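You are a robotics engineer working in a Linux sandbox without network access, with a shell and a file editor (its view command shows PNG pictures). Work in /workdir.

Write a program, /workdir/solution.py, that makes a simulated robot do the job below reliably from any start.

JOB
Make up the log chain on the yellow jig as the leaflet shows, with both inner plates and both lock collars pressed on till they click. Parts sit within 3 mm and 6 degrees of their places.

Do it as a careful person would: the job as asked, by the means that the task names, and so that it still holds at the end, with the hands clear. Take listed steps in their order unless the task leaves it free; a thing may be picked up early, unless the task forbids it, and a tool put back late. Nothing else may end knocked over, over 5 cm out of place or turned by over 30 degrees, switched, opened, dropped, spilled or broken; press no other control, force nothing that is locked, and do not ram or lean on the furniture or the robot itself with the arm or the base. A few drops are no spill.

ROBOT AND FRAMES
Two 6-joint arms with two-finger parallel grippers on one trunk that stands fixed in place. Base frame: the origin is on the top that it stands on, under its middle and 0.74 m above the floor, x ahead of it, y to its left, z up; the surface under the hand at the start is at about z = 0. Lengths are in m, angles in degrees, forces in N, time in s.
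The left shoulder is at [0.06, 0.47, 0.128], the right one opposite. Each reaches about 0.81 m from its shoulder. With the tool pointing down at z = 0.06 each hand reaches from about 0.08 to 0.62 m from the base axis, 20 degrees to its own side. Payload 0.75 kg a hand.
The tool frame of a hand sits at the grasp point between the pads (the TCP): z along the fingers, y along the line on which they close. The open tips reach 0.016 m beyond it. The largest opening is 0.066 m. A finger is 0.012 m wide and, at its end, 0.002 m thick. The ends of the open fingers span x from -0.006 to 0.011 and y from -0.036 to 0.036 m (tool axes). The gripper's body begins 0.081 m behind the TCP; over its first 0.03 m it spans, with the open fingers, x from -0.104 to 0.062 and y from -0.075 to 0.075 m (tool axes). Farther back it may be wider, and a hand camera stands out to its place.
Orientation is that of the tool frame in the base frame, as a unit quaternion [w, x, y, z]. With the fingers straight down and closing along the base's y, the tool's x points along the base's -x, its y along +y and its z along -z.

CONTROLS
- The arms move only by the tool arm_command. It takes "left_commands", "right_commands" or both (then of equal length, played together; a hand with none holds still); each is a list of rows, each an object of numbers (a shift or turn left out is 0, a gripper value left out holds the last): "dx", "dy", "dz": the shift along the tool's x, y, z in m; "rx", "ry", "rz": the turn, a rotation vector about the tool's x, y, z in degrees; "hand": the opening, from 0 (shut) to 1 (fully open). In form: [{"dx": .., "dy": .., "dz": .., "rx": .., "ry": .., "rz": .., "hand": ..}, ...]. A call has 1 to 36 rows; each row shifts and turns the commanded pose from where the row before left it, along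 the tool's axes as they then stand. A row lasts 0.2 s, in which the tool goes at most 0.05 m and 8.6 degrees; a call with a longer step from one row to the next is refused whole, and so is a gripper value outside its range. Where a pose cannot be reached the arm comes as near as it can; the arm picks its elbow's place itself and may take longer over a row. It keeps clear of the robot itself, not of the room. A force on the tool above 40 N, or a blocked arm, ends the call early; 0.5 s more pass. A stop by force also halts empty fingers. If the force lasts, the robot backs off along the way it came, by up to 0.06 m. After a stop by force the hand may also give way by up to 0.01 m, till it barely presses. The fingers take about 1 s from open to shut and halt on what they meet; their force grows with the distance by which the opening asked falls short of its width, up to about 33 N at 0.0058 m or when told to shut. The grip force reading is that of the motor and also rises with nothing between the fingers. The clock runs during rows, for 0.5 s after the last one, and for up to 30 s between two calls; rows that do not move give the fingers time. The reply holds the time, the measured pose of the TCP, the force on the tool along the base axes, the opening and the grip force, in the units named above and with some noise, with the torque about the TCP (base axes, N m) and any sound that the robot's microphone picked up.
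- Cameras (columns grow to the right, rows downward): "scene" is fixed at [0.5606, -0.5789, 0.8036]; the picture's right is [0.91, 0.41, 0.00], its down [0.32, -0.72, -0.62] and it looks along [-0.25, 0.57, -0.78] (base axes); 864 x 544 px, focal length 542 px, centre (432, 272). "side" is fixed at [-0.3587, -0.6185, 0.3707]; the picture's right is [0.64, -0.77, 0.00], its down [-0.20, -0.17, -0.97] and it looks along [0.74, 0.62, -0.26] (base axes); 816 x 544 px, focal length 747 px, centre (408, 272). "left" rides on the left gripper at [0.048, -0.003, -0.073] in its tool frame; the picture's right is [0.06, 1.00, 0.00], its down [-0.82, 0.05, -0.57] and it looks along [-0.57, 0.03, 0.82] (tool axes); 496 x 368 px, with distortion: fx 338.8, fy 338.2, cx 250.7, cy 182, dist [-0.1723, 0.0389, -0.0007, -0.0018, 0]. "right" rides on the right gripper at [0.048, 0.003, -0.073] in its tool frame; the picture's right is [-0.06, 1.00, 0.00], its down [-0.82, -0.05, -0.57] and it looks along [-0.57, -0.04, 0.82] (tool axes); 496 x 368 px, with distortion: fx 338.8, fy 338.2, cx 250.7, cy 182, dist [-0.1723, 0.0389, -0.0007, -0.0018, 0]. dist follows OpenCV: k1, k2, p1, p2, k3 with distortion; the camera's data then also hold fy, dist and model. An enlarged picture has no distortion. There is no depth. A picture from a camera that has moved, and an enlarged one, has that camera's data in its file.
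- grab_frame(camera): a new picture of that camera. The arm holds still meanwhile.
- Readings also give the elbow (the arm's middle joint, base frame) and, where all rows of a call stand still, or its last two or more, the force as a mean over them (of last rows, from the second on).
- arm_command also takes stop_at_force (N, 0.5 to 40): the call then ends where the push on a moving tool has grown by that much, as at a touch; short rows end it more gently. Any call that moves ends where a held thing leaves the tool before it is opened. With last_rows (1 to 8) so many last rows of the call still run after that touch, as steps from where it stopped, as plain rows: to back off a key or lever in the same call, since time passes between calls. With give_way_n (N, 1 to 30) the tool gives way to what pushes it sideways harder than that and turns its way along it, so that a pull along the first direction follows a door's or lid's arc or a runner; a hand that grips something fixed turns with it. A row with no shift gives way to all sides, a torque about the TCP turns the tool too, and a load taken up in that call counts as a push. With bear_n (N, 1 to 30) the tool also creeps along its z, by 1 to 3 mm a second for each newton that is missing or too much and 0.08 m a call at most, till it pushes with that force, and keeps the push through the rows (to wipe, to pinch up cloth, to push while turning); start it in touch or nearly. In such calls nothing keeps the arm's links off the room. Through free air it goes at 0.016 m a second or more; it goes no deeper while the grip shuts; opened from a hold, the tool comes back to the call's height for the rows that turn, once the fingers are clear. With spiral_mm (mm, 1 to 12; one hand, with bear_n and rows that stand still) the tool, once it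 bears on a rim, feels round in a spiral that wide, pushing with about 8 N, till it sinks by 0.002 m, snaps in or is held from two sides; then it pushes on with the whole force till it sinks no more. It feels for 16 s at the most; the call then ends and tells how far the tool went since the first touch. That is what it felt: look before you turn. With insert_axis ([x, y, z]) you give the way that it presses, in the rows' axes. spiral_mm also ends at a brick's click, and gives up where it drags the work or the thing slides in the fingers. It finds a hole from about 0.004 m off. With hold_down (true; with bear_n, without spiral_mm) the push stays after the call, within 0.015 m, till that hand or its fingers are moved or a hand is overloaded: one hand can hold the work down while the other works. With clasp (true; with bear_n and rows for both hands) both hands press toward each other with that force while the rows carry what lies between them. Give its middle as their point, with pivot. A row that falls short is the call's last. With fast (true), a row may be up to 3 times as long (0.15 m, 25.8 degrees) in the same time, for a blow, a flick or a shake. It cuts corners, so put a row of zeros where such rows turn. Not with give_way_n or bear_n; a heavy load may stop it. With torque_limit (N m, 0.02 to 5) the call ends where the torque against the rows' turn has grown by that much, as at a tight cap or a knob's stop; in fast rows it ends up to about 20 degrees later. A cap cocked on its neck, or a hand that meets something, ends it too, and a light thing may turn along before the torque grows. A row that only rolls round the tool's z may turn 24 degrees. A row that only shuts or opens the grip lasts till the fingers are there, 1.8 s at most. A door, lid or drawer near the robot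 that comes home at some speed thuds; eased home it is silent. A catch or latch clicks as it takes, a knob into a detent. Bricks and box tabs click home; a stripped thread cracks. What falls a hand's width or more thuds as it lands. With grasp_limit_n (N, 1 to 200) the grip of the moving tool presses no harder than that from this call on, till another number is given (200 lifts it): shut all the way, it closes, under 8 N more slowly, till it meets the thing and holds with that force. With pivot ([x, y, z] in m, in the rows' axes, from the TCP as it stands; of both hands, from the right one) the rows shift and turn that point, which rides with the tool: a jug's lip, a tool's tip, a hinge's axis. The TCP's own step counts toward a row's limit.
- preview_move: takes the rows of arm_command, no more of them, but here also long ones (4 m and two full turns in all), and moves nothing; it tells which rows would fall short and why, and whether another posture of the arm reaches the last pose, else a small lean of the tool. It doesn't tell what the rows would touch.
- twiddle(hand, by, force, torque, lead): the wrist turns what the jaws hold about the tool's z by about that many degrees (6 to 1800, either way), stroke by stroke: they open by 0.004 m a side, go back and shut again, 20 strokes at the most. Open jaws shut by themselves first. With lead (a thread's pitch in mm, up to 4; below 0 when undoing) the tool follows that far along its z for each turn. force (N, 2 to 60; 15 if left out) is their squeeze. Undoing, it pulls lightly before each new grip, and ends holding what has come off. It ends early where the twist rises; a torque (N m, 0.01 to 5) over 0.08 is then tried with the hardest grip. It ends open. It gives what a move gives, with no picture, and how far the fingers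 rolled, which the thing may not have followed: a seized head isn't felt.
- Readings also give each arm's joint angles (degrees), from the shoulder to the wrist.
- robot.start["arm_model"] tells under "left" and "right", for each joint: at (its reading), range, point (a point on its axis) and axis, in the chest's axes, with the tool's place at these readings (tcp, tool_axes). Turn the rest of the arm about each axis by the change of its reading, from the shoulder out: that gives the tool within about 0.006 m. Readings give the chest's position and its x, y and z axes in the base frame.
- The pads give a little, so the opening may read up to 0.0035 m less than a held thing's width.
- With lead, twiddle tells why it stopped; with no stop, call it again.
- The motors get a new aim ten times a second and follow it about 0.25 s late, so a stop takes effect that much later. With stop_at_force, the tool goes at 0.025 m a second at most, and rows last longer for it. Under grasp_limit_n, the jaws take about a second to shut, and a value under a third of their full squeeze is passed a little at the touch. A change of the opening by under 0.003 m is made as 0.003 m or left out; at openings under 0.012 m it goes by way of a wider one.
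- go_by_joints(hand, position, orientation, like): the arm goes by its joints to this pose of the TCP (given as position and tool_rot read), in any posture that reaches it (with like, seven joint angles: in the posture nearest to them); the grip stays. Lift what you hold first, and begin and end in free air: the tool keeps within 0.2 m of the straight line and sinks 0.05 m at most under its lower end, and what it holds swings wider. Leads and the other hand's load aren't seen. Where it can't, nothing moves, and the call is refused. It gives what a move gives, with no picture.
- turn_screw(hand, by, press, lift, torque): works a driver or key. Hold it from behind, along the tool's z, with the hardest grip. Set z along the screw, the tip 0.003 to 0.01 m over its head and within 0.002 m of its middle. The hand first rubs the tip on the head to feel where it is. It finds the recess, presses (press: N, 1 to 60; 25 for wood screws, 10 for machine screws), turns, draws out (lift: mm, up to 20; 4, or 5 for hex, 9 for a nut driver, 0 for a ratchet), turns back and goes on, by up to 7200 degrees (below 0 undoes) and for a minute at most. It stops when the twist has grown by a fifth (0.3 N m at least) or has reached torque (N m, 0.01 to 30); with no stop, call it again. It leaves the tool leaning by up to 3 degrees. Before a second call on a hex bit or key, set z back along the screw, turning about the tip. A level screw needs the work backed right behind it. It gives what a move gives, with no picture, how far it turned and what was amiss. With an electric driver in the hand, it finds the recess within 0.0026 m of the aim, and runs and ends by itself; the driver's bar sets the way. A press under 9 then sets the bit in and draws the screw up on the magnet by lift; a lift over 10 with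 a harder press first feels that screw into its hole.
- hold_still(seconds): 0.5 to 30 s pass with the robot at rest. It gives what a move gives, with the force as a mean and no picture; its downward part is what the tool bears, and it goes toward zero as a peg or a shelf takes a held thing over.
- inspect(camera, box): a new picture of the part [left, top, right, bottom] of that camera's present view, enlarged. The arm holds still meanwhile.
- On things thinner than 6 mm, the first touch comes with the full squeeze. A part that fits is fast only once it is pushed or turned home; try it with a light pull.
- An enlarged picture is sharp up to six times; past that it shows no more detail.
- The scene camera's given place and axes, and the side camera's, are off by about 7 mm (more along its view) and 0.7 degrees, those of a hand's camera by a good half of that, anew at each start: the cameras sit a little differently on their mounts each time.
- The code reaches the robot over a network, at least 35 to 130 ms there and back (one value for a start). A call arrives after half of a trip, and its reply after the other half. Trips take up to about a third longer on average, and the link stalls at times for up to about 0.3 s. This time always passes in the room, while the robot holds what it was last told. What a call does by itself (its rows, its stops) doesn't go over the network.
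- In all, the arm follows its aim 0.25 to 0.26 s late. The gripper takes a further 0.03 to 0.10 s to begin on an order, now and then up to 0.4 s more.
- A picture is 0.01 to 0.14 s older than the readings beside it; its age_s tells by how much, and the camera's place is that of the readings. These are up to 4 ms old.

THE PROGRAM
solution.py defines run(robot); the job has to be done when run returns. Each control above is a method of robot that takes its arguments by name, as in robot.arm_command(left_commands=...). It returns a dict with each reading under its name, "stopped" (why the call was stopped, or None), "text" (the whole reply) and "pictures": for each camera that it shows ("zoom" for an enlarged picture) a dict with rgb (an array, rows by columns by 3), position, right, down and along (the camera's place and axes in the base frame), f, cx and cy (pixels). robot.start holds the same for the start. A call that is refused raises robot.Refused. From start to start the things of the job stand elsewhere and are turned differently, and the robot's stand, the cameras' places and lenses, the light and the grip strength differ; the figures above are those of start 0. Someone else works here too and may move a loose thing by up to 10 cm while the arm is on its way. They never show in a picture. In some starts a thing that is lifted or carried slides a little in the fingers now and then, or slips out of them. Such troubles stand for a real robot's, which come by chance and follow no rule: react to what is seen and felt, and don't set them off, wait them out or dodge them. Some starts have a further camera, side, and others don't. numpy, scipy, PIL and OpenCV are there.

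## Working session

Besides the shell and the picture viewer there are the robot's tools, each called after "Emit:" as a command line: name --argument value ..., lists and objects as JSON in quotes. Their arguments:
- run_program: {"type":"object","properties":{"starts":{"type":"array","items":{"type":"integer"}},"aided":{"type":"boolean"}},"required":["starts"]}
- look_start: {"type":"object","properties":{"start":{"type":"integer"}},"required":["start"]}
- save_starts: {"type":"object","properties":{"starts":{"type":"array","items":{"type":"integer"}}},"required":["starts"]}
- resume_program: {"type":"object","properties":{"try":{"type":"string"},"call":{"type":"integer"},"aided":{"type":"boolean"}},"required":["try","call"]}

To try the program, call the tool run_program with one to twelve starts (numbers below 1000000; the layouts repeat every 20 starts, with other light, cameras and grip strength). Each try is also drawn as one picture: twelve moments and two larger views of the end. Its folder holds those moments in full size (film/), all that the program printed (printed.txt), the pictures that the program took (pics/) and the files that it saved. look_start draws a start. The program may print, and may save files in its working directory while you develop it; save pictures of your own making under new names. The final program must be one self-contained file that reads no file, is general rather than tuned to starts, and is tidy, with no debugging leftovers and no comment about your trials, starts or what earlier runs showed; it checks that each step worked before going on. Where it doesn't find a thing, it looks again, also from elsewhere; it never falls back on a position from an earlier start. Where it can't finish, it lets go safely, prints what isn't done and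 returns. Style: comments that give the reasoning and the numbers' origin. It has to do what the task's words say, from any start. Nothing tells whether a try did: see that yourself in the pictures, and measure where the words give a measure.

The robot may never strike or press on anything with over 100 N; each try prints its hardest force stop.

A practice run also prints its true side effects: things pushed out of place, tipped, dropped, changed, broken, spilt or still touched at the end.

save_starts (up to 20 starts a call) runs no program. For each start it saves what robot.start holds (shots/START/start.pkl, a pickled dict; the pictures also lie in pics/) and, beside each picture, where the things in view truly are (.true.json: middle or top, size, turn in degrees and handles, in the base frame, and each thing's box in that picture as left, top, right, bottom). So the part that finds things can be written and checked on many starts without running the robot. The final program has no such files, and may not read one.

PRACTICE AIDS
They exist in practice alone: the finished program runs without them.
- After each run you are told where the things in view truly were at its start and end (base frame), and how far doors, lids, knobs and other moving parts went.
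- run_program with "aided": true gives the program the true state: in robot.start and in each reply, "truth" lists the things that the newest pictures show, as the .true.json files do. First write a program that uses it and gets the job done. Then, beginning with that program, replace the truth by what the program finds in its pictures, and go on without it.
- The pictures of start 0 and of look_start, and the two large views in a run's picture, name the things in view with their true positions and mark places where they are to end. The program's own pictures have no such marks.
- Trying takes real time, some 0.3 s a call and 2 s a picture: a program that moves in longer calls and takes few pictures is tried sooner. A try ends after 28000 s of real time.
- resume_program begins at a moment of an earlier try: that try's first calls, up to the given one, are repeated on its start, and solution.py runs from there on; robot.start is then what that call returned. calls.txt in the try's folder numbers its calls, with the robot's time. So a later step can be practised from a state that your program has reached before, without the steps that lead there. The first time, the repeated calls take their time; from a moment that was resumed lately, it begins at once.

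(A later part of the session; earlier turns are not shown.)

View /workdir/runs/033_start177/film.png

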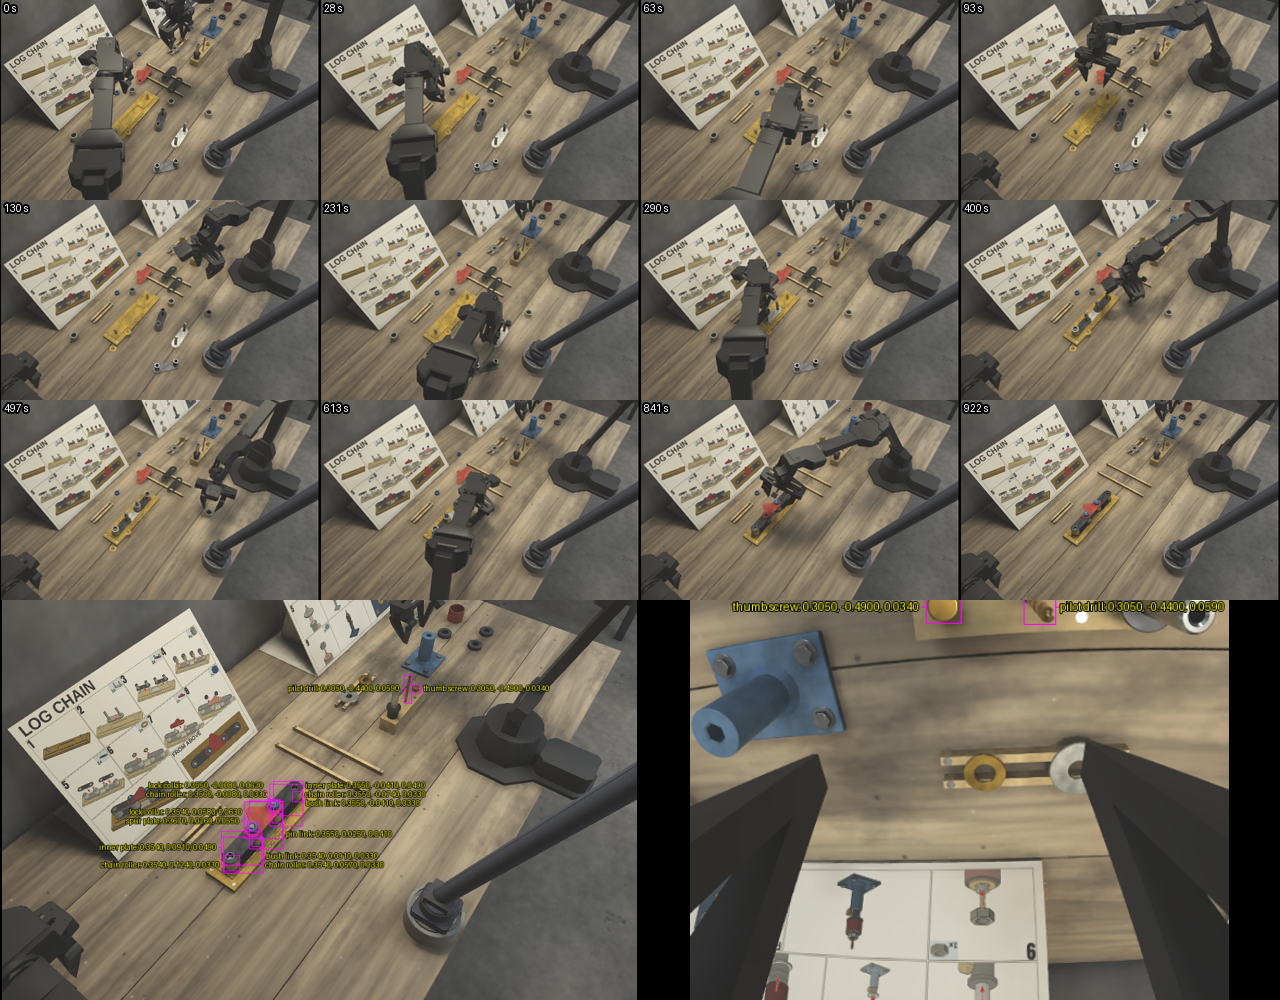

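```bash
cd /workdir && cp solution.py old/final_033.py && sed -n 420,830p solution.py
```

```text
        across, lengthwise = (np.linalg.norm(gx * d[:, None, :1] + gy * d[:, None, 1:], axis=2)
                              for d in (normals, along))
        return offsets, across / self.grain, lengthwise / self.grain

    def edge_candidates(self, pixels, normals, reach):
        """For each point the four likeliest edges along its normal: offset and weight."""
        offsets, across, lengthwise = self.contrast(pixels, normals, reach)
        before, peak, after = across[:, :-2], across[:, 1:-1], across[:, 2:]
        found = (peak > before) & (peak >= after)
        where = offsets[1:-1] + 0.25 * (after - before) / np.maximum(2 * peak - before - after, 1e-6) * found
        # An edge counts half at 2.5 grains, and less if it runs across the model's.
        strength = np.maximum(peak - 1.5 * lengthwise[:, 1:-1], 0) * found
        weight = strength ** 3 / (strength ** 3 + 2.5 ** 3)
        best = np.argsort(-weight * np.exp(-(where / reach) ** 2), axis=1)[:, :4]
        return np.take_along_axis(where, best, 1), np.take_along_axis(weight, best, 1)

    def support(self, body, scene):
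        """The share of the body's visible edges that the picture shows, and the share that is visible."""
        _, pixels, normals, visible = self.visible_edges(body, scene)
        if len(pixels) < 8:
            return 0.0, 0.0
        where, weight = self.edge_candidates(pixels, normals, 3)
        hits = np.max(weight * np.exp(-0.5 * (where / 0.9) ** 2), axis=1)
        claimed = self.claims.weights_at(pixels, normals)
        hits *= claimed == 0
        # The four directions count about alike, so long straight sides can't outvote the rest.
        directions = np.round(np.arctan2(*normals.T) / (45 * DEG)).astype(int) % 4
        counts = np.bincount(directions, np.where(claimed, claimed, 1), 4) + len(hits) / 100
        return float(np.average(np.bincount(directions, hits, 4) / counts, weights=counts ** 0.3)), visible

    def claim(self, body, scene, weight=1.0):
        """Put the body's edges down to it. They speak for nothing else, and against it with this weight."""
        self.claims.add(*self.visible_edges(body, scene, 1)[1:3], weight)

    def tinted(self, rgb, tint):
        """Which of these colours have the tint: ranges of red over green and of green
        over blue, as logarithms and taken against the table, which undoes the colour cast."""
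        chroma = -np.diff(np.log(rgb + 8.0) - np.log(self.table + 8.0))
        return np.all((chroma > np.array(tint)[:, 0]) & (chroma < np.array(tint)[:, 1]), axis=-1) | (rgb[..., 1] > 245)

    def colours(self, points):
        return cv2.remap(self.rgb, self.project(points).astype(np.float32)[None], None, cv2.INTER_LINEAR)[0]


def fit(views, scene, free, used=None, reaches=(8, 3)):
    """Move what is free until the edges of the bodies in `used` (default: the
    scene) lie on the pictures'. `free` maps a body, or a view for its camera,
    to the information matrix of its present pose. Returns the information
    that the pictures alone gave, six rows for each of `free` in turn."""
    start = {thing: thing.pose.copy() for thing in free}
    columns = {thing: slice(6 * i, 6 * i + 6) for i, thing in enumerate(free)}
    prior = block_diag(*free.values())
    gained = np.zeros_like(prior)
    for reach in reaches:
        found = []
        for view, body in itertools.product(views, scene if used is None else used):
            points, pixels, normals, _ = view.visible_edges(body, scene)
            if not len(points):
                continue
            to_camera = inverse(view.pose) @ body.pose
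            local = carry(to_camera, points)
            pull = np.c_[normals, -np.sum(normals * local[:, :2], axis=1) / local[:, 2]] * view.f / local[:, 2:]
            slope = np.zeros((len(points), len(prior)))
            if view in free:
                slope[:, columns[view]] = -np.c_[pull, np.cross(local, pull)]
            if body in free:
                own = pull @ to_camera[:3, :3]
                slope[:, columns[body]] = np.c_[own, np.cross(points, own)]
            found.append((slope, *view.edge_candidates(pixels, normals, reach)))
        if not found:
            break
        slope, where, weight = map(np.vstack, zip(*found))
        drift = np.concatenate([six(inverse(start[thing]) @ thing.pose) for thing in free])
        step = np.zeros(len(prior))
        # Each point is shared out among its candidates, ever more narrowly.
        for width in np.geomspace(reach / 2, max(0.6, reach / 8), 12):
            share = weight * np.exp(-0.5 * ((where - (slope @ step)[:, None]) / width) ** 2)
            share /= share.sum(axis=1, keepdims=True) + 0.25
            # Neighbouring points err together, so each counts as good to twice the width.
            share /= (2 * width) ** 2
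            gained = slope.T @ (slope * share.sum(axis=1)[:, None])
            step = np.linalg.solve(gained + prior, slope.T @ np.sum(share * where, axis=1) - prior @ drift)
        for thing in free:
            thing.pose = thing.pose @ pose(step[columns[thing]][:3], step[columns[thing]][3:])
    return gained


class Sweep:
    """A search for shapes over a rectangle of the table, on a grid of the given step."""

    def __init__(self, view, area, step, margin):
        self.view, self.step, self.margin = view, step, math.ceil(margin / step)
        self.corner = area[0]
        self.size = np.ceil((area[1] - area[0]) / step).astype(int) + 1
        self.middle = np.r_[area.mean(axis=0), 0]
        self.fields = {}

    def field(self, z):
        """The picture's edges laid on a level, as complex numbers of at most unit size
        at twice their normal's angle: those along a model's edge add up, others cancel."""
        if z not in self.fields:
            image, seen = self.view.from_above(self.corner - self.margin * self.step,
                                               self.size + 2 * self.margin, z, self.step)
            slopes = cv2.Sobel(image, cv2.CV_32F, 0, 1) + 1j * cv2.Sobel(image, cv2.CV_32F, 1, 0)
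            field = np.einsum("ijk,ijk->ij", slopes, slopes)
            # An edge counts half where it is three times as steep as the wood's usual grain.
            usual = np.median(np.abs(field[seen][::3])) if seen.any() else 0
            self.fields[z] = (field / (np.abs(field) + 9 * usual + 10) * seen).astype(np.complex64)
        return self.fields[z]

    def match(self, kind, stance):
        """At each place of the grid, the share of the kind's edges that the picture shows."""
        shape = kind.shape
        eye = self.view.eye - self.middle
        points, tangents = shape.edges_from(carry(inverse(stance), eye))
        every = max(1, len(points) // 100)
        points, tangents = points[::every], tangents[::every]
        seen = ~shape.hides(points, carry(inverse(stance), eye))
        points, tangents = carry(stance, points[seen]), tangents[seen] @ stance[:3, :3].T
        # Points slide along their line of sight on to a few levels.
        rays = (eye - points) / (eye - points)[:, 2:]
        levels = np.round(points[:, 2] / (4 * self.step)) * 4 * self.step
        cells = np.round((points + rays * (levels - points[:, 2])[:, None])[:, :2] / self.step).astype(int)
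        along = unit((tangents - rays * tangents[:, 2:])[:, :2])
        weights = -(along @ (1, -1j)).astype(np.complex64) ** 2
        total = np.zeros(self.size, np.complex64)
        # With their mean taken off, the wood's parallel lines score nothing; nor would a rail's.
        weights -= weights.mean() * bool(kind.holds)
        for z, (i, j), weight in zip(levels, np.clip(cells + self.margin, 0, 2 * self.margin), weights):
            total += self.field(z)[i:i + self.size[0], j:j + self.size[1]] * weight
        return total.real / len(points)

    def candidates(self, kind, stances, count, jig):
        """The poses of the best matches that lie apart. Only over the jig can a thing lie higher than on it."""
        scores, which = np.zeros(self.size, np.float32), np.zeros(self.size, int)
        cells = self.corner + self.step * np.stack(np.indices(self.size), axis=-1)
        from_jig = np.abs((cells - jig.pose[:2, 3]) @ jig.pose[:2, :2])
        over_jig = np.all(from_jig < jig.shape.corners[:, :2].max(axis=0) + 10, axis=-1)
        for i, stance in enumerate(stances):
            match = self.match(kind, stance) * (over_jig | (lowest([Body(kind.shape, stance)]) < 14))
            which[match > scores] = i
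            scores = np.maximum(scores, match)
        if kind.tint:
            image, _ = self.view.from_above(self.corner, self.size, 8, self.step)
            near = cv2.blur(self.view.tinted(image, kind.tint).astype(np.float32), (int(2 * kind.radius / self.step),) * 2)
            scores *= np.minimum(near / 0.12, 1)
        for _ in range(count):
            i, j = np.unravel_index(scores.argmax(), scores.shape)
            # Most parts score 0.3 to 0.9, dark plates in the hand's shadow down to 0.15.
            if scores[i, j] < 0.13:
                return
            yield pose([*cells[i, j], 0]) @ stances[which[i, j]]
            scores[max(i - 5, 0):i + 6, max(j - 5, 0):j + 6] = 0


# ======== Kinematics

class Linkage:
    """One arm as its motors read it: waist, shoulder, elbow, forearm roll,
    wrist pitch and wrist roll, the last three meeting in one point."""

    MOVING = [0, 1, 3, 4, 5, 6]          # the robot lists a seventh, fixed joint
    AXES = np.array([Z, Y, Y, Z, Y, Z])

    def __init__(self, start, side):
        model = start["arm_model"][side]
        chest = pose(np.array(start["chest position"]) * 1000,
                     nearest_rotation(np.array(start["chest axes"]).T))
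        points = carry(chest, np.array(model["point"])[self.MOVING] * 1000)
        axes = np.array(model["axis"])[self.MOVING] @ chest[:3, :3].T
        at = np.array(model["at"])[self.MOVING] * DEG
        tool = chest @ pose(np.array(model["tcp"]) * 1000,
                            nearest_rotation(np.array(model["tool_axes"]).T))
        self.shoulder, elbow, wrist = points[1], points[2], points[4]
        upper, fore = elbow - self.shoulder, wrist - elbow
        self.lengths = np.linalg.norm([upper, fore, tool[:3, 3] - wrist], axis=1)
        # Own angles: the heading of the arm's plane, then turns about the axes
        # above, all zero with the arm stretched straight up.
        across = np.cross(Z, unit((wrist - self.shoulder) * [1, 1, 0]))
        own = np.array([Z, across, across, unit(fore), axes[4] * np.sign(axes[4] @ across), tool[:3, 2]])
        self.signs = np.sign(np.sum(own * axes, axis=1))
        self.zeros = self.solve(tool) - self.signs * at
        ends = self.zeros[:, None] + self.signs[:, None] * np.array(model["range"])[self.MOVING] * DEG
        self.low, self.high = ends.min(axis=1), ends.max(axis=1)

    def angles(self, readings):
        return self.zeros + self.signs * np.array(readings)[self.MOVING] * DEG

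    def chain(self, q):
        """The tool's pose, and a point on and the direction of each joint's axis."""
        rotation, point = np.eye(3), self.shoulder
        points, axes = np.empty((6, 3)), np.empty((6, 3))
        for i, length in enumerate((0, self.lengths[0], self.lengths[1], 0, 0, self.lengths[2])):
            points[i], axes[i] = point, rotation @ self.AXES[i]
            rotation = rotation @ turn(self.AXES[i] * q[i])
            point = point + rotation[:, 2] * length
        return pose(point, rotation), points, axes

    def tool(self, q):
        return self.chain(q)[0]

    def jacobian(self, q):
        tool, points, axes = self.chain(q)
        return np.vstack([np.cross(axes, tool[:3, 3] - points).T, axes.T])

    def solve(self, tool):
        """Joint angles (elbow up, wrist bent down) for a pose; None beyond reach."""
        a, b, c = self.lengths
        w = tool[:3, 3] - c * tool[:3, 2] - self.shoulder
        cosine = (w @ w - a * a - b * b) / (2 * a * b)
        if abs(cosine) > 1:
            return None
        elbow = math.acos(cosine)
        shoulder = math.atan2(math.hypot(w[0], w[1]), w[2]) - math.atan2(b * math.sin(elbow), a + b * cosine)
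        r = (turn(Z * heading(w)) @ turn(Y * (shoulder + elbow))).T @ tool[:3, :3]
        return np.array([heading(w), shoulder, elbow, math.atan2(r[1, 2], r[0, 2]),
                         math.acos(np.clip(r[2, 2], -1, 1)), math.atan2(r[2, 1], -r[2, 0])])


# ======== The kit, the fixtures and the hand

# Sizes of the kit, measured in enlarged pictures. Each part's frame has its
# origin in the middle of its underside, x along its length and z up.
HALF_PITCH, PLATE_RADIUS, PLATE = 33.0, 15.8, 4.0
ENDS = (-HALF_PITCH, HALF_PITCH)
OUTLINE = stadium(HALF_PITCH, PLATE_RADIUS)
SPUR_TIP = 39.8
SPUR = np.array([[22, PLATE_RADIUS], [5, SPUR_TIP], [-5, SPUR_TIP], [-22, PLATE_RADIUS]])
JIG_TOP, RIB_TOP, PAD_TOP, PEG_TOP, RAIL_TOP = 12.0, 15.7, 16.3, 42.6, 12.0
PIN_RADIUS, PIN_TOP, BUSH_RADIUS, BUSH_TOP = 5.45, 57.0, 8.2, 35.0
SHIM_TOP = 2.0


def plate_shape(bore=0):
    return Shape().slab(OUTLINE, 0, PLATE, [(x, 0, bore) for x in ENDS] if bore else ())


def link_shape(radius, top, bevel, bore=0):
    link = plate_shape(bore)
    for x in ENDS:
        link.turned(x, radius, PLATE, top, bevel, 0, bore, bevel)
    return link


def jig_shape():
    jig = Shape().slab(rectangle(-134.4, 134.4, -35.5, 35.5), 0, JIG_TOP)
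    for side in (-1, 1):
        jig.slab(rectangle(side * 50.4, side * 119.5, -18.5, 18.5), JIG_TOP, PAD_TOP)
        jig.slab(rectangle(-41.5, 41.5, side * 17.3, side * 21.5), JIG_TOP, RIB_TOP)
        jig.turned(side * 3 * HALF_PITCH, 5.35, PAD_TOP, PEG_TOP, 2)
        for y in (-27, 27):
            jig.loop(circle(side * 125, y, 3.5), JIG_TOP + 1)
    return jig


def rails_shape(length, apart):
    rails = Shape()
    for y in (-apart / 2, apart / 2):
        rails.slab(rectangle(-length / 2, length / 2, y - 4, y + 4), 0, RAIL_TOP)
        for x in (5 - length / 2, length / 2 - 5):
            rails.loop(circle(x, y, 3.5), RAIL_TOP + 1)
    return rails


def leaflet_shape():
    face = np.array([[0, -210, 0], [0, 210, 0], [193, 210, 265], [193, -210, 265], [0, -210, 0]], float)
    return Shape().solid(np.vstack([face[:4], face[2:4] * (1, 1, 0)])).edge(face)


def stand_shape():
    """A block that holds another job's tools upright: an arbor, a drill and a thumb screw."""
    stand = Shape().slab(rectangle(-20, 130, -20, 20), 0, 35).turned(110, 9, 35, 41, 0.5)
    stand.turned(0, 12, 35, 58, 0.5).turned(0, 16.5, 58, 63.5, 0.5).turned(0, 8, 63.5, 116, 0.5).loop(circle(0, 0, 4), 116)
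    return stand.solid(np.vstack([raised(circle(60, 0, 3, 4), z) for z in (35, 114)]))


class Hold:
    """Two opposite sides of a part that the fingertips can pinch: the point midway between
    their top edges, how far apart and how high they are, and how unwelcome the hold is. Its axes
    are the part's, rolled about x. A round one can be pinched from any side, the others only along y."""

    def __init__(self, top, width, height, is_round=False, cost=0.0, roll=0):
        self.top, self.width, self.height = np.array(top, float), width, height
        self.is_round, self.cost = is_round, cost
        self.pose = pose(top, X * roll * DEG)


class Kind:
    """A sort of thing to look for. `period` is the turn in degrees after which it looks the
    same (0 if round), and `face` holds points of its top, where its tint is judged. `leans` are turns
    about its x and y with which it often leans on something, `falls` further ones after a fall."""

    def __init__(self, name, count, shape, period, face=(), tint=None, holds=(), leans=(), falls=()):
        self.name, self.count, self.shape, self.period = name, count, shape, period
        self.face, self.tint, self.holds, self.leans, self.falls = np.array(face), tint, holds, leans, falls
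        self.centre = (shape.corners.min(axis=0) + shape.corners.max(axis=0)) / 2 * Z
        self.radius = np.linalg.norm(shape.corners[:, :2], axis=1).max()
        self.holes = [(x, 0, 0) for x in (ENDS if period else (0,))]
        self.step = 1.25 if self.radius < 20 else 2.5 if self.radius < 100 else 3.5      # of the search's grid

    @property
    def top(self):
        """The middle of its face."""
        return self.face[0] * Z

    def turns(self):
        """The turns about its axis after which it fits the same place again."""
        return [pose(rotation=Z * yaw * DEG) for yaw in range(0, 360, self.period or 15)]

    def stances(self, fallen=False, yaws=None):
        """Poses over the origin in which it may rest: level, or leaning on a rail or the like.
        One that has fallen may also lie on the jig, on the chain or on its side."""
        yaws = yaws or np.arange(0, self.period or 1, min(6, 120 * self.step / self.radius))
        heights = RESTS if fallen else RESTS[:2] if self.leans else RESTS[:1]
        found = [pose(Z * z, Z * yaw * DEG) for yaw in yaws for z in heights]
        for lean, yaw in itertools.product(self.leans + self.falls * fallen, yaws if self.period else range(0, 360, 20)):
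            at = self.grounded(turn(Z * yaw * DEG) @ turn(np.array([*lean, 0]) * DEG))
            found += [lifted(at, z) for z in RESTS[:1 + fallen]]
        return found

    def grounded(self, rotation):
        """The pose over the origin in which it touches the table when turned so."""
        at = pose(-rotation @ self.centre, rotation)
        return lifted(at, -lowest([Body(self.shape, at)]))


def rolls(*degrees):
    return tuple((side * angle, 0) for angle in degrees for side in (-1, 1))


def slopes(*degrees):
    return tuple(lean[::-1] for lean in rolls(*degrees))


def ring_kind(name, count, tint, radius, height, bore, bevel, leans=(), falls=(25, 90)):
    return Kind(name, count, Shape().turned(0, radius, 0, height, bevel, bevel, bore, bevel), 0,
                raised(circle(0, 0, (radius + bore) / 2, 16), height), tint,
                [Hold(Z * height, 2 * radius, height, is_round=True)], rolls(*leans)[::2], rolls(*falls)[::2])


def link_kind(name, count, radius, top, bevel, bore=0):
    """A link is taken by one of its pins or by its plate."""
    by_a_pin = [Hold((x, 0, top), 2 * radius, top - PLATE, is_round=True) for x in ENDS]
    return Kind(name, count, link_shape(radius, top, bevel, bore), 180, PLATE_FACE, STEEL, by_a_pin + PLATE_HOLDS,
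                falls=slopes(10, 20) + rolls(12, 27, 101, 123))


# Tints against the wood (see View.tinted), each about twice as wide as what pictures show.
STEEL, BRASS = ((-0.3, 0.05), (-0.5, 0.05)), ((-0.12, 0.25), (0.06, 2))
PAPER = ((-0.3, -0.035), (-0.5, -0.1))
RED, BLUE = ((0.25, 2), (-0.4, 0.3)), ((-2, -0.22), (-2, -0.25))
PLATE_FACE = raised(np.array(list(itertools.product(np.linspace(-20, 20, 7), (-9, 0, 9)))), PLATE)
# All but the spur looks the same after half a turn, so three quarters of that plate's points lie on the spur.
SPUR_FACE = np.vstack([PLATE_FACE[1::3], PLATE_FACE * (0.3, 0.6, 1) + Y * 26])
PLATE_HOLDS = [Hold((x, 0, PLATE), 2 * PLATE_RADIUS, PLATE) for x in (0, -10, 10, -20, 20)]
# The spur plate is taken from its back to the spur's tip, or else beside the spur.
SPUR_HOLDS = [Hold((0, (SPUR_TIP - PLATE_RADIUS) / 2, PLATE), SPUR_TIP + PLATE_RADIUS, PLATE),
              *(Hold((x, 0, PLATE), 2 * PLATE_RADIUS, PLATE) for x in (-30, 30))]
# A plate that has fallen may stand on its long edge. Then it is taken by its faces.
BY_THE_FACES = [Hold((0, y, PLATE / 2), PLATE, 2 * PLATE_RADIUS, cost=2, roll=-90 * np.sign(y))
                for y in (-PLATE_RADIUS, PLATE_RADIUS, SPUR_TIP)]
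# What a part may come to lie on: the table, the jig or a rail, a link's plate, the rollers, the bushes.
RESTS = (0, JIG_TOP, 18, 46, 53)

PIN_LINK = link_kind("pin link", 1, PIN_RADIUS, PIN_TOP, 1.5)
BUSH_LINK = link_kind("bush link", 2, BUSH_RADIUS, BUSH_TOP, 0.6, 5.9)
ROLLER = ring_kind("roller", 4, STEEL, 14, 26, 9, 1)
# With one end on a rail a plate slopes by up to 14 degrees, with one side on it by twice that.
INNER_PLATE = Kind("inner plate", 2, plate_shape(8.75), 180, PLATE_FACE, STEEL, PLATE_HOLDS + BY_THE_FACES[:2],
                   slopes(13) + rolls(27), slopes(26) + rolls(14, 42, 58, 74) + rolls(90)[1:])
SHIM = ring_kind("shim", 2, BRASS, 12.5, SHIM_TOP, 6, 0.6, leans=(18, 35, 52), falls=(68,))
SPUR_PLATE = Kind("spur plate", 1, plate_shape(5.9).slab(SPUR, 0, PLATE), 360, SPUR_FACE, RED,
                  SPUR_HOLDS + BY_THE_FACES[::2], slopes(13), slopes(26) + rolls(14, 27, 42, 58, 74) + rolls(90)[1:])
COLLAR = ring_kind("lock collar", 2, BLUE, 10.6, 11, 5.8, 1)
PARTS = (PIN_LINK, BUSH_LINK, ROLLER, INNER_PLATE, SHIM, SPUR_PLATE, COLLAR)

JIG = jig_shape()
LEAFLET = Kind("leaflet", 2, leaflet_shape(), 360, [(3.5, y, 5) for y in range(-200, 201, 20)], PAPER)
FIXTURES = (LEAFLET, Kind("shim rails", 1, rails_shape(110, 15), 180),
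            Kind("plate rails", 1, rails_shape(240, 66), 180), Kind("tool stand", 1, stand_shape(), 360))

PINCH = np.array([4.0, 0, 16])           # midway between the fingertips, in the tool frame
TIP_HALF_WIDTH, TIP_THICKNESS, OPENING = 5.0, 1.6, 66.0


@functools.lru_cache(maxsize=256)
def finger_shape(gap):
    """Both fingers in the tool frame: wedges, measured at the tip and 35 mm behind it."""
    tip = np.array([[9.1, 0, 16], [-1, 0, 16], [-1, TIP_THICKNESS, 16], [9.1, TIP_THICKNESS, 16]]) + Y * gap / 2
    middle = np.array([[15.7, 3.8, -19], [-13.8, 3.5, -19], [-14.3, 17, -19], [16, 17.3, -19]]) + Y * gap / 2
    fingers = Shape()
    for mirror in ((1, 1, 1), (1, -1, 1)):
        fingers.solid(np.vstack([tip, 2 * middle - tip]) * mirror).edge(np.vstack([tip, tip[:1]]) * mirror)
        for line in zip(tip * mirror, middle * mirror):
            fingers.edge(line)
    return fingers


def fingertip_height(tool, gap):
    """How high the lowest inner corner of the fingertips is."""
    return carry(tool, PINCH)[2] - abs(tool[2, 0]) * TIP_HALF_WIDTH - abs(tool[2, 1]) * gap / 2


def palm_shape():
    """The gripper's body, as the robot's description gives it, and the camera's housing."""
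    body = np.array(list(itertools.product(np.linspace(-104, 62, 7), np.linspace(-75, 75, 6), (-81, -140))))
    camera = np.array(list(itertools.product((30, 55, 80), (-25, 0, 25), (-62, -110))), float)
    return Shape().solid(body).solid(camera)


PALM = palm_shape()
```

```bash
cd /workdir && sed -n 830,1290p solution.py
```

```text
PALM = palm_shape()


def hand_at(tool, gap):
    return [Body(finger_shape(round(gap, 1)), tool), Body(PALM, tool)]


def block(outline, top):
    return Body(Shape().solid(np.vstack([raised(outline, z) for z in (0, top)])), pose())


# ======== One arm: calibration and motion

class Setback(Exception):
    """A step didn't go as it should; the caller looks again and retries."""


class Lost(Setback):
    """A part is nowhere to be seen."""


class Blocked(Setback):
    """There is no free way to a pose."""


def camera_pose(picture):
    axes = np.column_stack([picture["right"], picture["down"], picture["along"]])
    return pose(np.array(picture["position"]) * 1000, nearest_rotation(axes))


def photograph(robot, camera, box, at, table):
    """An enlarged view of a box. Wood alone gives a grain of about 0.6; from 1 on the camera's
    own begins to drown the edges of dark parts, so up to four pictures are averaged."""
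    def take():
        return robot.inspect(camera=camera, box=box.astype(int).ravel().tolist())["pictures"]["zoom"]

    first = take()
    more = [take()["rgb"] for _ in range(min(3, int((View(first, at).grain - 0.8) / 0.2)))]
    return View({**first, "rgb": np.mean([first["rgb"], *more], axis=0).round().astype(np.uint8)}, at, table)


def cautious(information, shift, degrees):
    """A fit's information, allowing for errors that the fit cannot know of."""
    return np.linalg.inv(4 * np.linalg.inv(information + sureness(100, 30)) + np.linalg.inv(sureness(shift, degrees)))


def eased(start, end, pace=6):
    """Values from start to end, a row each: at most `pace` apart, slowly at first and last."""
    if abs(end - start) < 0.1:
        return [end]
    speeds = np.r_[0.5, np.ones(int(abs(end - start) / pace) + 1), 0.5, 0.2]
    return start + (end - start) * np.cumsum(speeds) / speeds.sum()


FOOT = 105                               # the radius of the plate that an arm stands on
RUN_UP = 24                              # mm above its goal from where an exact approach begins
LEANS = ((0, 0), (16, 0), (-16, 0), (0, 15), (0, -15), (32, 0), (-32, 0))


class Arm:
    """One arm with its hand camera. Poses are true ones over the table; joint
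    angles are those that the motors read."""

    # What the readings leave out: where the arm's foot stands, an offset in each
    # joint (the waist's is part of the foot's) and how the camera sits on the hand.
    DOUBT = np.r_[40, 40, 8, np.array([0.7, 0.7, 5, 0.01, 1.2, 1.2, 4, 3, 2]) * DEG, 3, 3, 6, [0.4 * DEG] * 3]
    # The controller keeps the waist from turning over 76.5 degrees towards the trunk.
    INWARD = 74 * DEG
    # How far friction lets each joint trail its aim.
    FRICTION = np.array([0.25, 0.65, 0.35, 0.12, 0.15, 0.35]) * DEG
    # N mm for each radian that a joint is kept off its aim, from the readings when pressing on the table.
    STIFFNESS = np.array([3, 4.2, 2.9, 1.2, 1.2, 0.5]) * 1000 / DEG

    def __init__(self, robot, side):
        self.robot, self.side = robot, side
        self.outward = 1 if side == "left" else -1
        self.linkage = Linkage(robot.start, side)
        self.take(robot.start)
        self.given_mount = inverse(self.linkage.tool(self.q)) @ camera_pose(robot.start["pictures"][side])
        self.sightings = []
        self.adopt(np.zeros(18))
        self.aim = self.q.copy()
        # In fine moves the aim is off by the sag, by the friction on the way down and by what experience adds.
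        self.drag, self.bias = np.zeros(6), np.zeros(6)
        self.held, self.hold, self.in_hand = None, None, None     # a part, by what, and its pose in the tool frame
        self.misfits = 0                     # setbacks since it was taken
        self.table, self.parked, self.clicked, self.shaken = None, False, False, False
        # Room for the lag before each joint's end. The shoulder leans back little
        # farther than over its own foot, and the elbow is never straight.
        self.low, self.high = self.linkage.low + 4 * DEG, self.linkage.high - 3 * DEG
        self.low[1:5] = np.array([-14, 30, -75, 25]) * DEG
        self.high[3] = 75 * DEG
        self.low[0], self.high[0] = sorted((-self.outward * self.INWARD, self.outward * 45 * DEG))

    # ---- readings and calibration

    def take(self, reply):
        """Joint angles from all readings: the tool's place is finer than the angles' 0.1 degrees."""
        def reading(name):
            return np.array(reply[f"{self.side}_{name}"])

        q = self.linkage.angles(reading("joint angles"))
        tool = self.linkage.tool(q)
        misses = np.r_[reading("position") * 1000 - tool[:3, 3],
                       turn_of(quaternion_matrix(reading("tool_rot")) @ tool[:3, :3].T), np.zeros(6)]
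        noise = np.r_[[0.1] * 3, [0.08 * DEG] * 3, [0.05 * DEG] * 6]
        slopes = np.vstack([self.linkage.jacobian(q), np.eye(6)])
        self.q = q + np.linalg.lstsq(slopes / noise[:, None], misses / noise, rcond=None)[0]
        self.gap, self.force, self.reply = reading("gripper_width") * 1000, reading("force"), reply

    def adopt(self, errors):
        self.errors = errors
        shoulder = pose(self.linkage.shoulder)
        self.foot = shoulder @ pose(errors[:3], errors[3:6]) @ inverse(shoulder)
        self.offsets = errors[6:12]
        self.mount = self.given_mount @ pose(errors[12:15], errors[15:])

    def tool(self, q=None):
        return self.foot @ self.linkage.tool((self.q if q is None else q) + self.offsets)

    def joints(self, tool):
        """The joint angles for a pose of the tool, or None if it can't be had."""
        q = self.linkage.solve(inverse(self.foot) @ tool)
        if q is None:
            return None
        return q - self.offsets if self.allows(q - self.offsets) else None

    def allows(self, q, slack=0):
        """A wall may stand right beside the foot. The upper arm, leaning back towards it, keeps 25 mm off."""
        overhang = self.linkage.lengths[0] * math.sin(self.linkage.zeros[1] - q[1] - slack / 3) * math.sin(-self.outward * q[0])
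        return overhang < FOOT - 25 and np.all(q > self.low - slack) and np.all(q < self.high + slack)

    def misses(self, errors):
        """How far from their known poses the things were seen, in standard deviations."""
        self.adopt(errors)
        return np.array([root @ six((inverse(jig.pose) @ self.tool(q) if jig else np.eye(4)) @ self.mount @ seen)
                         for q, jig, seen, root in self.sightings])

    def learn(self, view, seen_at, information, jig=None):
        """Refit the errors with one more sighting: of the jig or, without one, of
        the fingers, whose frame is the tool's."""
        trust = cautious(information, 0.5, 0.12) if jig else cautious(information, 0.1, 0.3)
        self.sightings.append((self.q, jig, inverse(view.pose) @ seen_at, np.linalg.cholesky(trust).T))
        self.calibrate()

    def calibrate(self):
        errors = self.errors
        for _ in range(4):
            now = self.misses(errors)
            slopes = np.stack([self.misses(errors + step) - now
                               for step in np.diag(self.DOUBT) * 1e-3], axis=-1) * 1e3
            weight = 1 / np.sqrt(1 + np.sum(now ** 2, axis=1) / 30)
            slopes = np.vstack([(slopes * weight[:, None, None]).reshape(-1, 18), np.eye(18)])
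            misses = np.r_[(now * weight[:, None]).ravel(), errors / self.DOUBT]
            errors = errors - np.linalg.lstsq(slopes, misses, rcond=None)[0] * self.DOUBT
        self.adopt(errors)

    # ---- pictures

    def look(self, points=None):
        """A picture, enlarged to take in the given points."""
        box = np.array([[0, 0], [496, 368]])
        if points is not None:
            local = carry(inverse(self.tool() @ self.mount), points)
            flat = local[:, :2] / np.maximum(local[:, 2:], 1)
            # The lens draws a point at radius r in by about 1 / (1 + 0.17 r^2).
            pixels = flat / (1 + 0.17 * np.minimum(np.sum(flat ** 2, axis=1, keepdims=True), 1.5)) * 338 + (250, 183)
            box = np.array([np.clip(pixels.min(axis=0) - 10, 0, box[1] - 90), np.clip(pixels.max(axis=0) + 10, 90, box[1])])
        view = photograph(self.robot, self.side, box, self.tool() @ self.mount, self.table)
        view.blinds = hand_at(self.tool(), self.gap)[:1]
        return view

    # ---- motion

    def sag(self, q):
        """The aim that makes up for the arm's weight: about 1.25 degrees in the
        shoulder at half a metre's reach, and 0.6 in the elbow under a level forearm."""
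        fore = math.sin(q[1] + q[2])
        return np.array([0, -0.75 * (math.sin(q[1]) + fore), -0.6 * fore, 0, 0, 0]) * DEG

    def command(self, rows, **how):
        try:
            self.take(self.robot.arm_command(**{self.side + "_commands": rows}, **how))
        except self.robot.Refused as refusal:
            self.regain_aim()
            raise Setback(f"a move was refused: {refusal}")
        self.parked = False
        self.clicked |= any(sound in str(self.reply.get("heard")) for sound in ("snap", "click"))
        trouble = self.reply["stopped"] or next(
            (line for line in self.reply["text"].splitlines() if "out of reach" in line or "leant on" in line), None)
        if trouble:
            self.regain_aim()
            self.shaken = True
            raise Setback(trouble)

    def send(self, aims, gap=None):
        """One row for each aim, or more where a row would be too long."""
        rows, last = [], self.aim
        for aim in aims:
            step = six(inverse(self.linkage.tool(last)) @ self.linkage.tool(aim))
            count = 1 + int(max(np.linalg.norm(step[:3]) / 46, np.linalg.norm(step[3:]) / (8.2 * DEG)))
            tools = [self.linkage.tool(q) for q in np.linspace(last, aim, count + 1)]
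            for before, after in zip(tools, tools[1:]):
                step = six(inverse(before) @ after) / np.repeat((1000, DEG), 3)
                rows.append(dict(zip(("dx", "dy", "dz", "rx", "ry", "rz"), step.tolist())))
            last = aim
        if gap is not None:
            rows[0]["hand"] = min(gap / OPENING, 1)
        for i in range(0, len(rows), 36):
            self.command(rows[i:i + 36])
        self.aim = last

    def set_gap(self, gap):
        """Open or shut the fingers. The second row covers the gripper's late start."""
        self.command([{"hand": min(gap / OPENING, 1)}, {}])

    def regain_aim(self):
        """Rows are steps from the commanded pose, which is unknown at first and
        after a stop; a move by joints to where the tool is sets it anew."""
        self.aim = self.q + self.sag(self.q)
        tool = self.linkage.tool(self.aim)
        vector = turn_of(tool)
        angle = np.linalg.norm(vector)
        try:
            self.take(self.robot.go_by_joints(
                hand=self.side, position=(tool[:3, 3] / 1000).tolist(), like=list(self.reply[self.side + "_joint angles"]),
                orientation=[math.cos(angle / 2), *(unit(vector) * math.sin(angle / 2)).tolist()]))
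        except self.robot.Refused:
            self.aim = self.q.copy()

    def reachable(self, tool):
        """Like joints(), without the margins kept in planning."""
        q = self.linkage.solve(inverse(self.foot) @ tool)
        if q is None or q[2] - self.offsets[2] < 24 * DEG:           # the controller stops the elbow at 19
            raise Setback("a pose was out of reach")
        return q - self.offsets

    def aims(self, tools, rising=False):
        """The aims that lead the tool through these poses. On the way up the
        pitching joints trail on their other side, and the rest stand still."""
        drag = self.drag * (0, -1, -1, 0, -1, 0) if rising else self.drag
        return [q + self.sag(q) + drag + self.bias for q in map(self.reachable, tools)]

    def bodies(self, q=None, gap=None):
        """The hand and what it holds."""
        tool = self.tool(q)
        held = [Body(self.held.shape, tool @ self.in_hand)] if self.held else []
        return hand_at(tool, self.gap if gap is None else gap) + held

    def has_dropped(self):
        """The pads give by up to 3.5 mm; if the fingers have shut farther, they have lost their hold."""
        return self.held is not None and self.gap < self.hold.width - 5

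    def above(self, q, height):
        """Joint angles that put the lowest point of hand and load so high, as
        nearly straight above where q has them as the arm can."""
        tool = self.tool(q)
        rise = height - lowest(self.bodies(q))
        outward = unit((tool[:3, 3] - self.linkage.shoulder) * (1, 1, 0))
        for shift in sorted(range(-120, 130, 6), key=abs) if rise > 1 else ():
            higher = self.joints(pose(Z * rise + outward * shift) @ tool)
            if higher is not None:
                return higher
        return q

    def travel(self, goal, room, gap=None, floor=20):
        """Go to these joint angles by the lowest arch that clears everything, if
        need be drawing the hand in or swinging it away from the trunk or the wall on the way."""
        least = min(lowest(self.bodies(q)) for q in (self.q, goal))
        widest = max(self.gap, gap or 0)
        detours = [np.array([swing * self.outward, -tuck, 1.2 * tuck, 0, -0.2 * tuck, 0]) * DEG
                   for tuck, swing in ((0, 0), (15, 0), (0, 15), (0, -15), (30, 0), (15, 30), (0, -30))]
        for detour, height in itertools.product(detours, np.arange(max(least, floor), 300, 12)):
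            ends = [self.above(q, height) for q in (self.q, goal)]
            # The wrist does its rolling in the middle, where there is the most room.
            middle = [np.r_[(np.mean(ends, axis=0) + detour)[:5], end[5]] for end in ends] if detour.any() else []
            if self.is_free([ends[0], *middle, ends[1]], room, widest):
                self.glide([self.q, ends[0], *middle, ends[1], goal], gap)
                # An aim that was set while something pushed on the arm is set once more in free air.
                if self.shaken:
                    self.shaken = False
                    self.regain_aim()
                return
        raise Blocked("there is no free way")

    def is_free(self, corners, room, gap):
        """Under way the tool may be 14 mm off its path; near the path's ends, where it is slow, less."""
        path = np.vstack([np.linspace(start, end, 2 + int(np.abs(end - start).max() / (2 * DEG)))
                          for start, end in zip(corners, corners[1:])])
        places = np.array([self.tool(q)[:3, 3] for q in path])
        needed = np.minimum(*[room.clearance(self.bodies(path[i], gap)) - 2 + 0.5 * np.linalg.norm(places - places[i], axis=1)
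                              for i in (0, -1)])
        return all(room.clearance(self.bodies(q, gap), 14) >= min(need, 14) and self.allows(q, 3 * DEG)
                   for q, need in zip(path[1:], needed[1:]))

    def glide(self, corners, gap=None):
        """Run along a polyline of joint angles, easing in and out and slowing at its corners."""
        aims = []
        for start, end in zip(corners, corners[1:]):
            step = six(inverse(self.linkage.tool(start)) @ self.linkage.tool(end))
            rows = max(np.linalg.norm(step[:3]) / 42, np.linalg.norm(step[3:]) / (7.6 * DEG),
                       abs(end[5] - start[5]) / (9 * DEG))
            if rows > 0.05:
                speeds = np.r_[0.4, np.ones(math.ceil(rows - 0.5)), 0.4]
                aims += [q + self.sag(q) for q in start + np.outer(np.cumsum(speeds) / speeds.sum(), end - start)]
        self.send(aims + [corners[-1] + self.sag(corners[-1])], gap)
        self.bias = np.zeros(6)

    def miss(self, goal, points):
        """How far sideways these points of the tool frame are from where the goal would put them."""
        return np.linalg.norm((carry(self.tool(), points) - carry(goal, points))[:, :2], axis=1).max()

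    def settle(self, goal, points, tolerance, tries=5, shaft=0):
        """Bring the tool nearer to a pose than friction lets it stop by itself. Coming
        always from above and from the same side, each joint lags by the same amount,
        which the next try makes up for. The last `shaft` mm are straight down."""
        outward = (goal[:3, 3] - self.linkage.shoulder) * (1, 1, 0)
        # The waist sticks within 0.3 degrees and the shoulder within up to 1 (9 mm), either way.
        away = Z * RUN_UP + np.cross(Z, outward) * 1.1 * DEG
        up = [pose(Z * shaft + away * share) @ goal for share in (0, 0.5, 1)[0 if shaft else 1:]]
        down = [pose(Z * shaft + away * share) @ goal for share in (0.75, 0.45, 0.22, 0.08, 0)]
        down += [lifted(goal, height) for height in eased(shaft, 0)]
        q = self.reachable(goal)
        self.drag = self.FRICTION * np.tanh((q - self.reachable(up[-1])) / (0.3 * DEG))
        for attempt in range(tries):
            self.send(self.aims(up, rising=True) + self.aims(down))
            miss, high = self.miss(goal, points), self.tool()[2, 3] - goal[2, 3]
            good = miss < tolerance + 0.1 * attempt and abs(high) < 2
            if not good or tries == 1:
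                # A small miss is partly chance. No joint needs over 2 degrees unless something is in the way.
                self.bias = np.clip(self.bias + (q - self.q) * (1 if miss > 1.5 else 0.7), -2 * DEG, 2 * DEG)
            if good:
                break
        return miss

    def lower(self, start, goal):
        """Go straight down from start to goal and return how short it has stayed."""
        self.send(self.aims(lifted(goal, height) for height in eased(start[2, 3] - goal[2, 3], 0)))
        # A shoulder that reverses on the way sticks for up to 15 mm. Free air reads under 4 N.
        for _ in range(5):
            if self.short_of(goal) < 2 or self.force[2] > 4:
                break
            self.bias += (self.reachable(goal) - self.q) * (0, 1, 1, 0, 1, 0) * min(1, 5 / self.short_of(goal))
            self.send(self.aims([goal]))
        # The rest is tried by aiming deeper, till a push stands out from the friction.
        for deeper in (1, 2, 3):
            if self.short_of(goal) < 0.5 or self.force[2] > 8:
                break
            self.send(self.aims([lifted(goal, -deeper)]))
        return self.short_of(goal)

    def short_of(self, goal):
        return self.tool()[2, 3] - goal[2, 3]

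    def pushing(self, force):
        """What to add to an aim for the fingertips to push with this force. Just aiming
        farther would bend the softest joints, and so push in another direction."""
        tool, points, axes = self.linkage.chain(self.q + self.offsets)
        return np.cross(axes, carry(tool, PINCH) - points) @ force / self.STIFFNESS

    def press(self, goal):
        """Push down ever harder until a click is heard. The reading grows by up to 5 N a step
        and the controller stops the arm at 40 N, so the last step begins under 34 N."""
        aim = self.aims([goal])[0]
        for force in range(9, 40, 3):
            if not self.clicked and self.force[2] < 34:
                self.send([aim + self.pushing(-Z * force)])

    def wiggle(self, goal, radius, push=0):
        """Circle round a pose and come back to it, so that a bevel finds its hole. The joints' friction
        swallows about 1.5 mm of the radius, and a sideways push of 2 N or so makes up for the part's."""
        ring = [turn(Z * 40 * DEG * i) @ X * radius * share for i, share in enumerate(np.r_[0.5, np.ones(10), 0.6, 0.3, 0])]
        aims = self.aims(pose(shift) @ goal for shift in ring)
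        self.send([aim - self.drag * (1, 0, 0, 1, 1, 1) + self.pushing(shift / 2 - Z * push) for aim, shift in zip(aims, ring)])

    def wipe(self, shift, height):
        """Draw along what the fingertips rest on, bearing on it as it sinks, and come up by so much."""
        def rows(way, count):
            return [dict(zip(("dx", "dy", "dz"), (way @ self.tool()[:3, :3] / count / 1000).tolist()))] * count

        self.command([{}] * 3 + rows(shift, math.ceil(np.linalg.norm(shift) / 2.5)), bear_n=5)
        self.command(rows(Z * height, math.ceil(height / 12)))
        self.regain_aim()

    def rise(self, height):
        """Go straight up from where the tool is or, at the end of the arm's reach, as straight as it can."""
        start = self.tool()
        try:
            aims = self.aims((lifted(start, height - rest) for rest in eased(height, 0, 12)), rising=True)
        except Setback:
            return self.glide([self.q, self.above(self.q, lowest(self.bodies()) + height)])
        self.send(aims)

    def stations(self, point, distance, sight):
        """Joint angles from which the camera sees a point so far away, `sight`
        degrees from the tool's axis (the fingertips are at 26), and the tool's lean."""
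        ray = turn(-Y * sight * DEG) @ Z
        for (pitch, roll), yaw in itertools.product(LEANS, range(0, 360, 20)):
            rotation = turn(Z * yaw * DEG) @ DOWN @ turn(np.array([roll, pitch, 0]) * DEG)
            q = self.joints(pose(point - rotation @ (self.mount[:3, 3] + ray * distance), rotation))
            if q is not None:
                yield q, (pitch, roll)


# ======== Finding things in pictures

class Thing(Body):
    """A part or fixture that pictures have shown."""

    def __init__(self, kind, at):
        super().__init__(kind.shape, at)
        self.kind = kind
        self.score, self.evidence = 0.0, 0.0     # of its best picture (1 more if close), and summed over all
        self.sight = Z                           # the way to the camera that last saw it closely
        self.failed_grips, self.relays = [], 0   # the tool's poses from its middle; how often it was laid down

    @property
    def middle(self):
        return self.placed(self.kind.centre)

    @property
    def facing(self):
        """The line along which it shows the most of itself."""
        return self.pose[:3, 2] if self.kind.centre[2] < PLATE else Z

    def rating(self, view, scene):
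        """From 0 to 1: how well a view bears it out, by edges and by tint."""
        support, visible = view.support(self, scene)
        return support * min(1, visible / 0.6) * min(1, self.tint_share([view], scene) / 0.5)

    def tint_share(self, views, scene):
        if not self.kind.tint:
            return 1.0
        tinted = []
        for view in views:
            face = self.placed(self.kind.face)
            seen = view.holds(view.project(face))
            for other in [*scene, *view.blinds]:
                seen &= other is self or ~other.hides(face, view.eye)
            tinted += list(view.tinted(view.colours(face), self.kind.tint)[seen])
        return np.mean(tinted) if tinted else 0.0

    def align(self, view, scene):
        """Fit it to a view from a first guess that may be off by two steps of the search."""
        step = self.kind.step * view.f / np.linalg.norm(self.middle - view.eye)      # in pixels
        prior = sureness([4, 4, 3], [0.5, 0.5, 5]) if lean_of(self.pose) < DEG else sureness(4, 7)
        fit([view], scene, {self: prior}, [self], [reach for reach in (24, 12) if reach < 4 * step] + [7, 4, 3])

    def is_propped(self, scene):
        """Whether it touches something without passing through it, as far as pictures can tell."""
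        points = self.placed(self.shape.cloud)
        return -2.5 < min(other.distance(points, 3.5) for other in scene if other is not self) < 3.5

    def ground(self, view, scene):
        """Move it along the line of sight till it touches the table, and fit it on that point."""
        ray, up = view.eye - self.middle, self.pose[2, :3]
        self.pose = pose(-ray / ray[2] * lowest([self])) @ self.pose
        rise = np.r_[up, np.cross(min(self.shape.corners, key=up.dot), up)]
        fit([view], scene, {self: sureness(3, 5) + np.outer(rise, rise) / 0.1 ** 2}, [self], (5, 3))

    def refit(self, view, scene):
```

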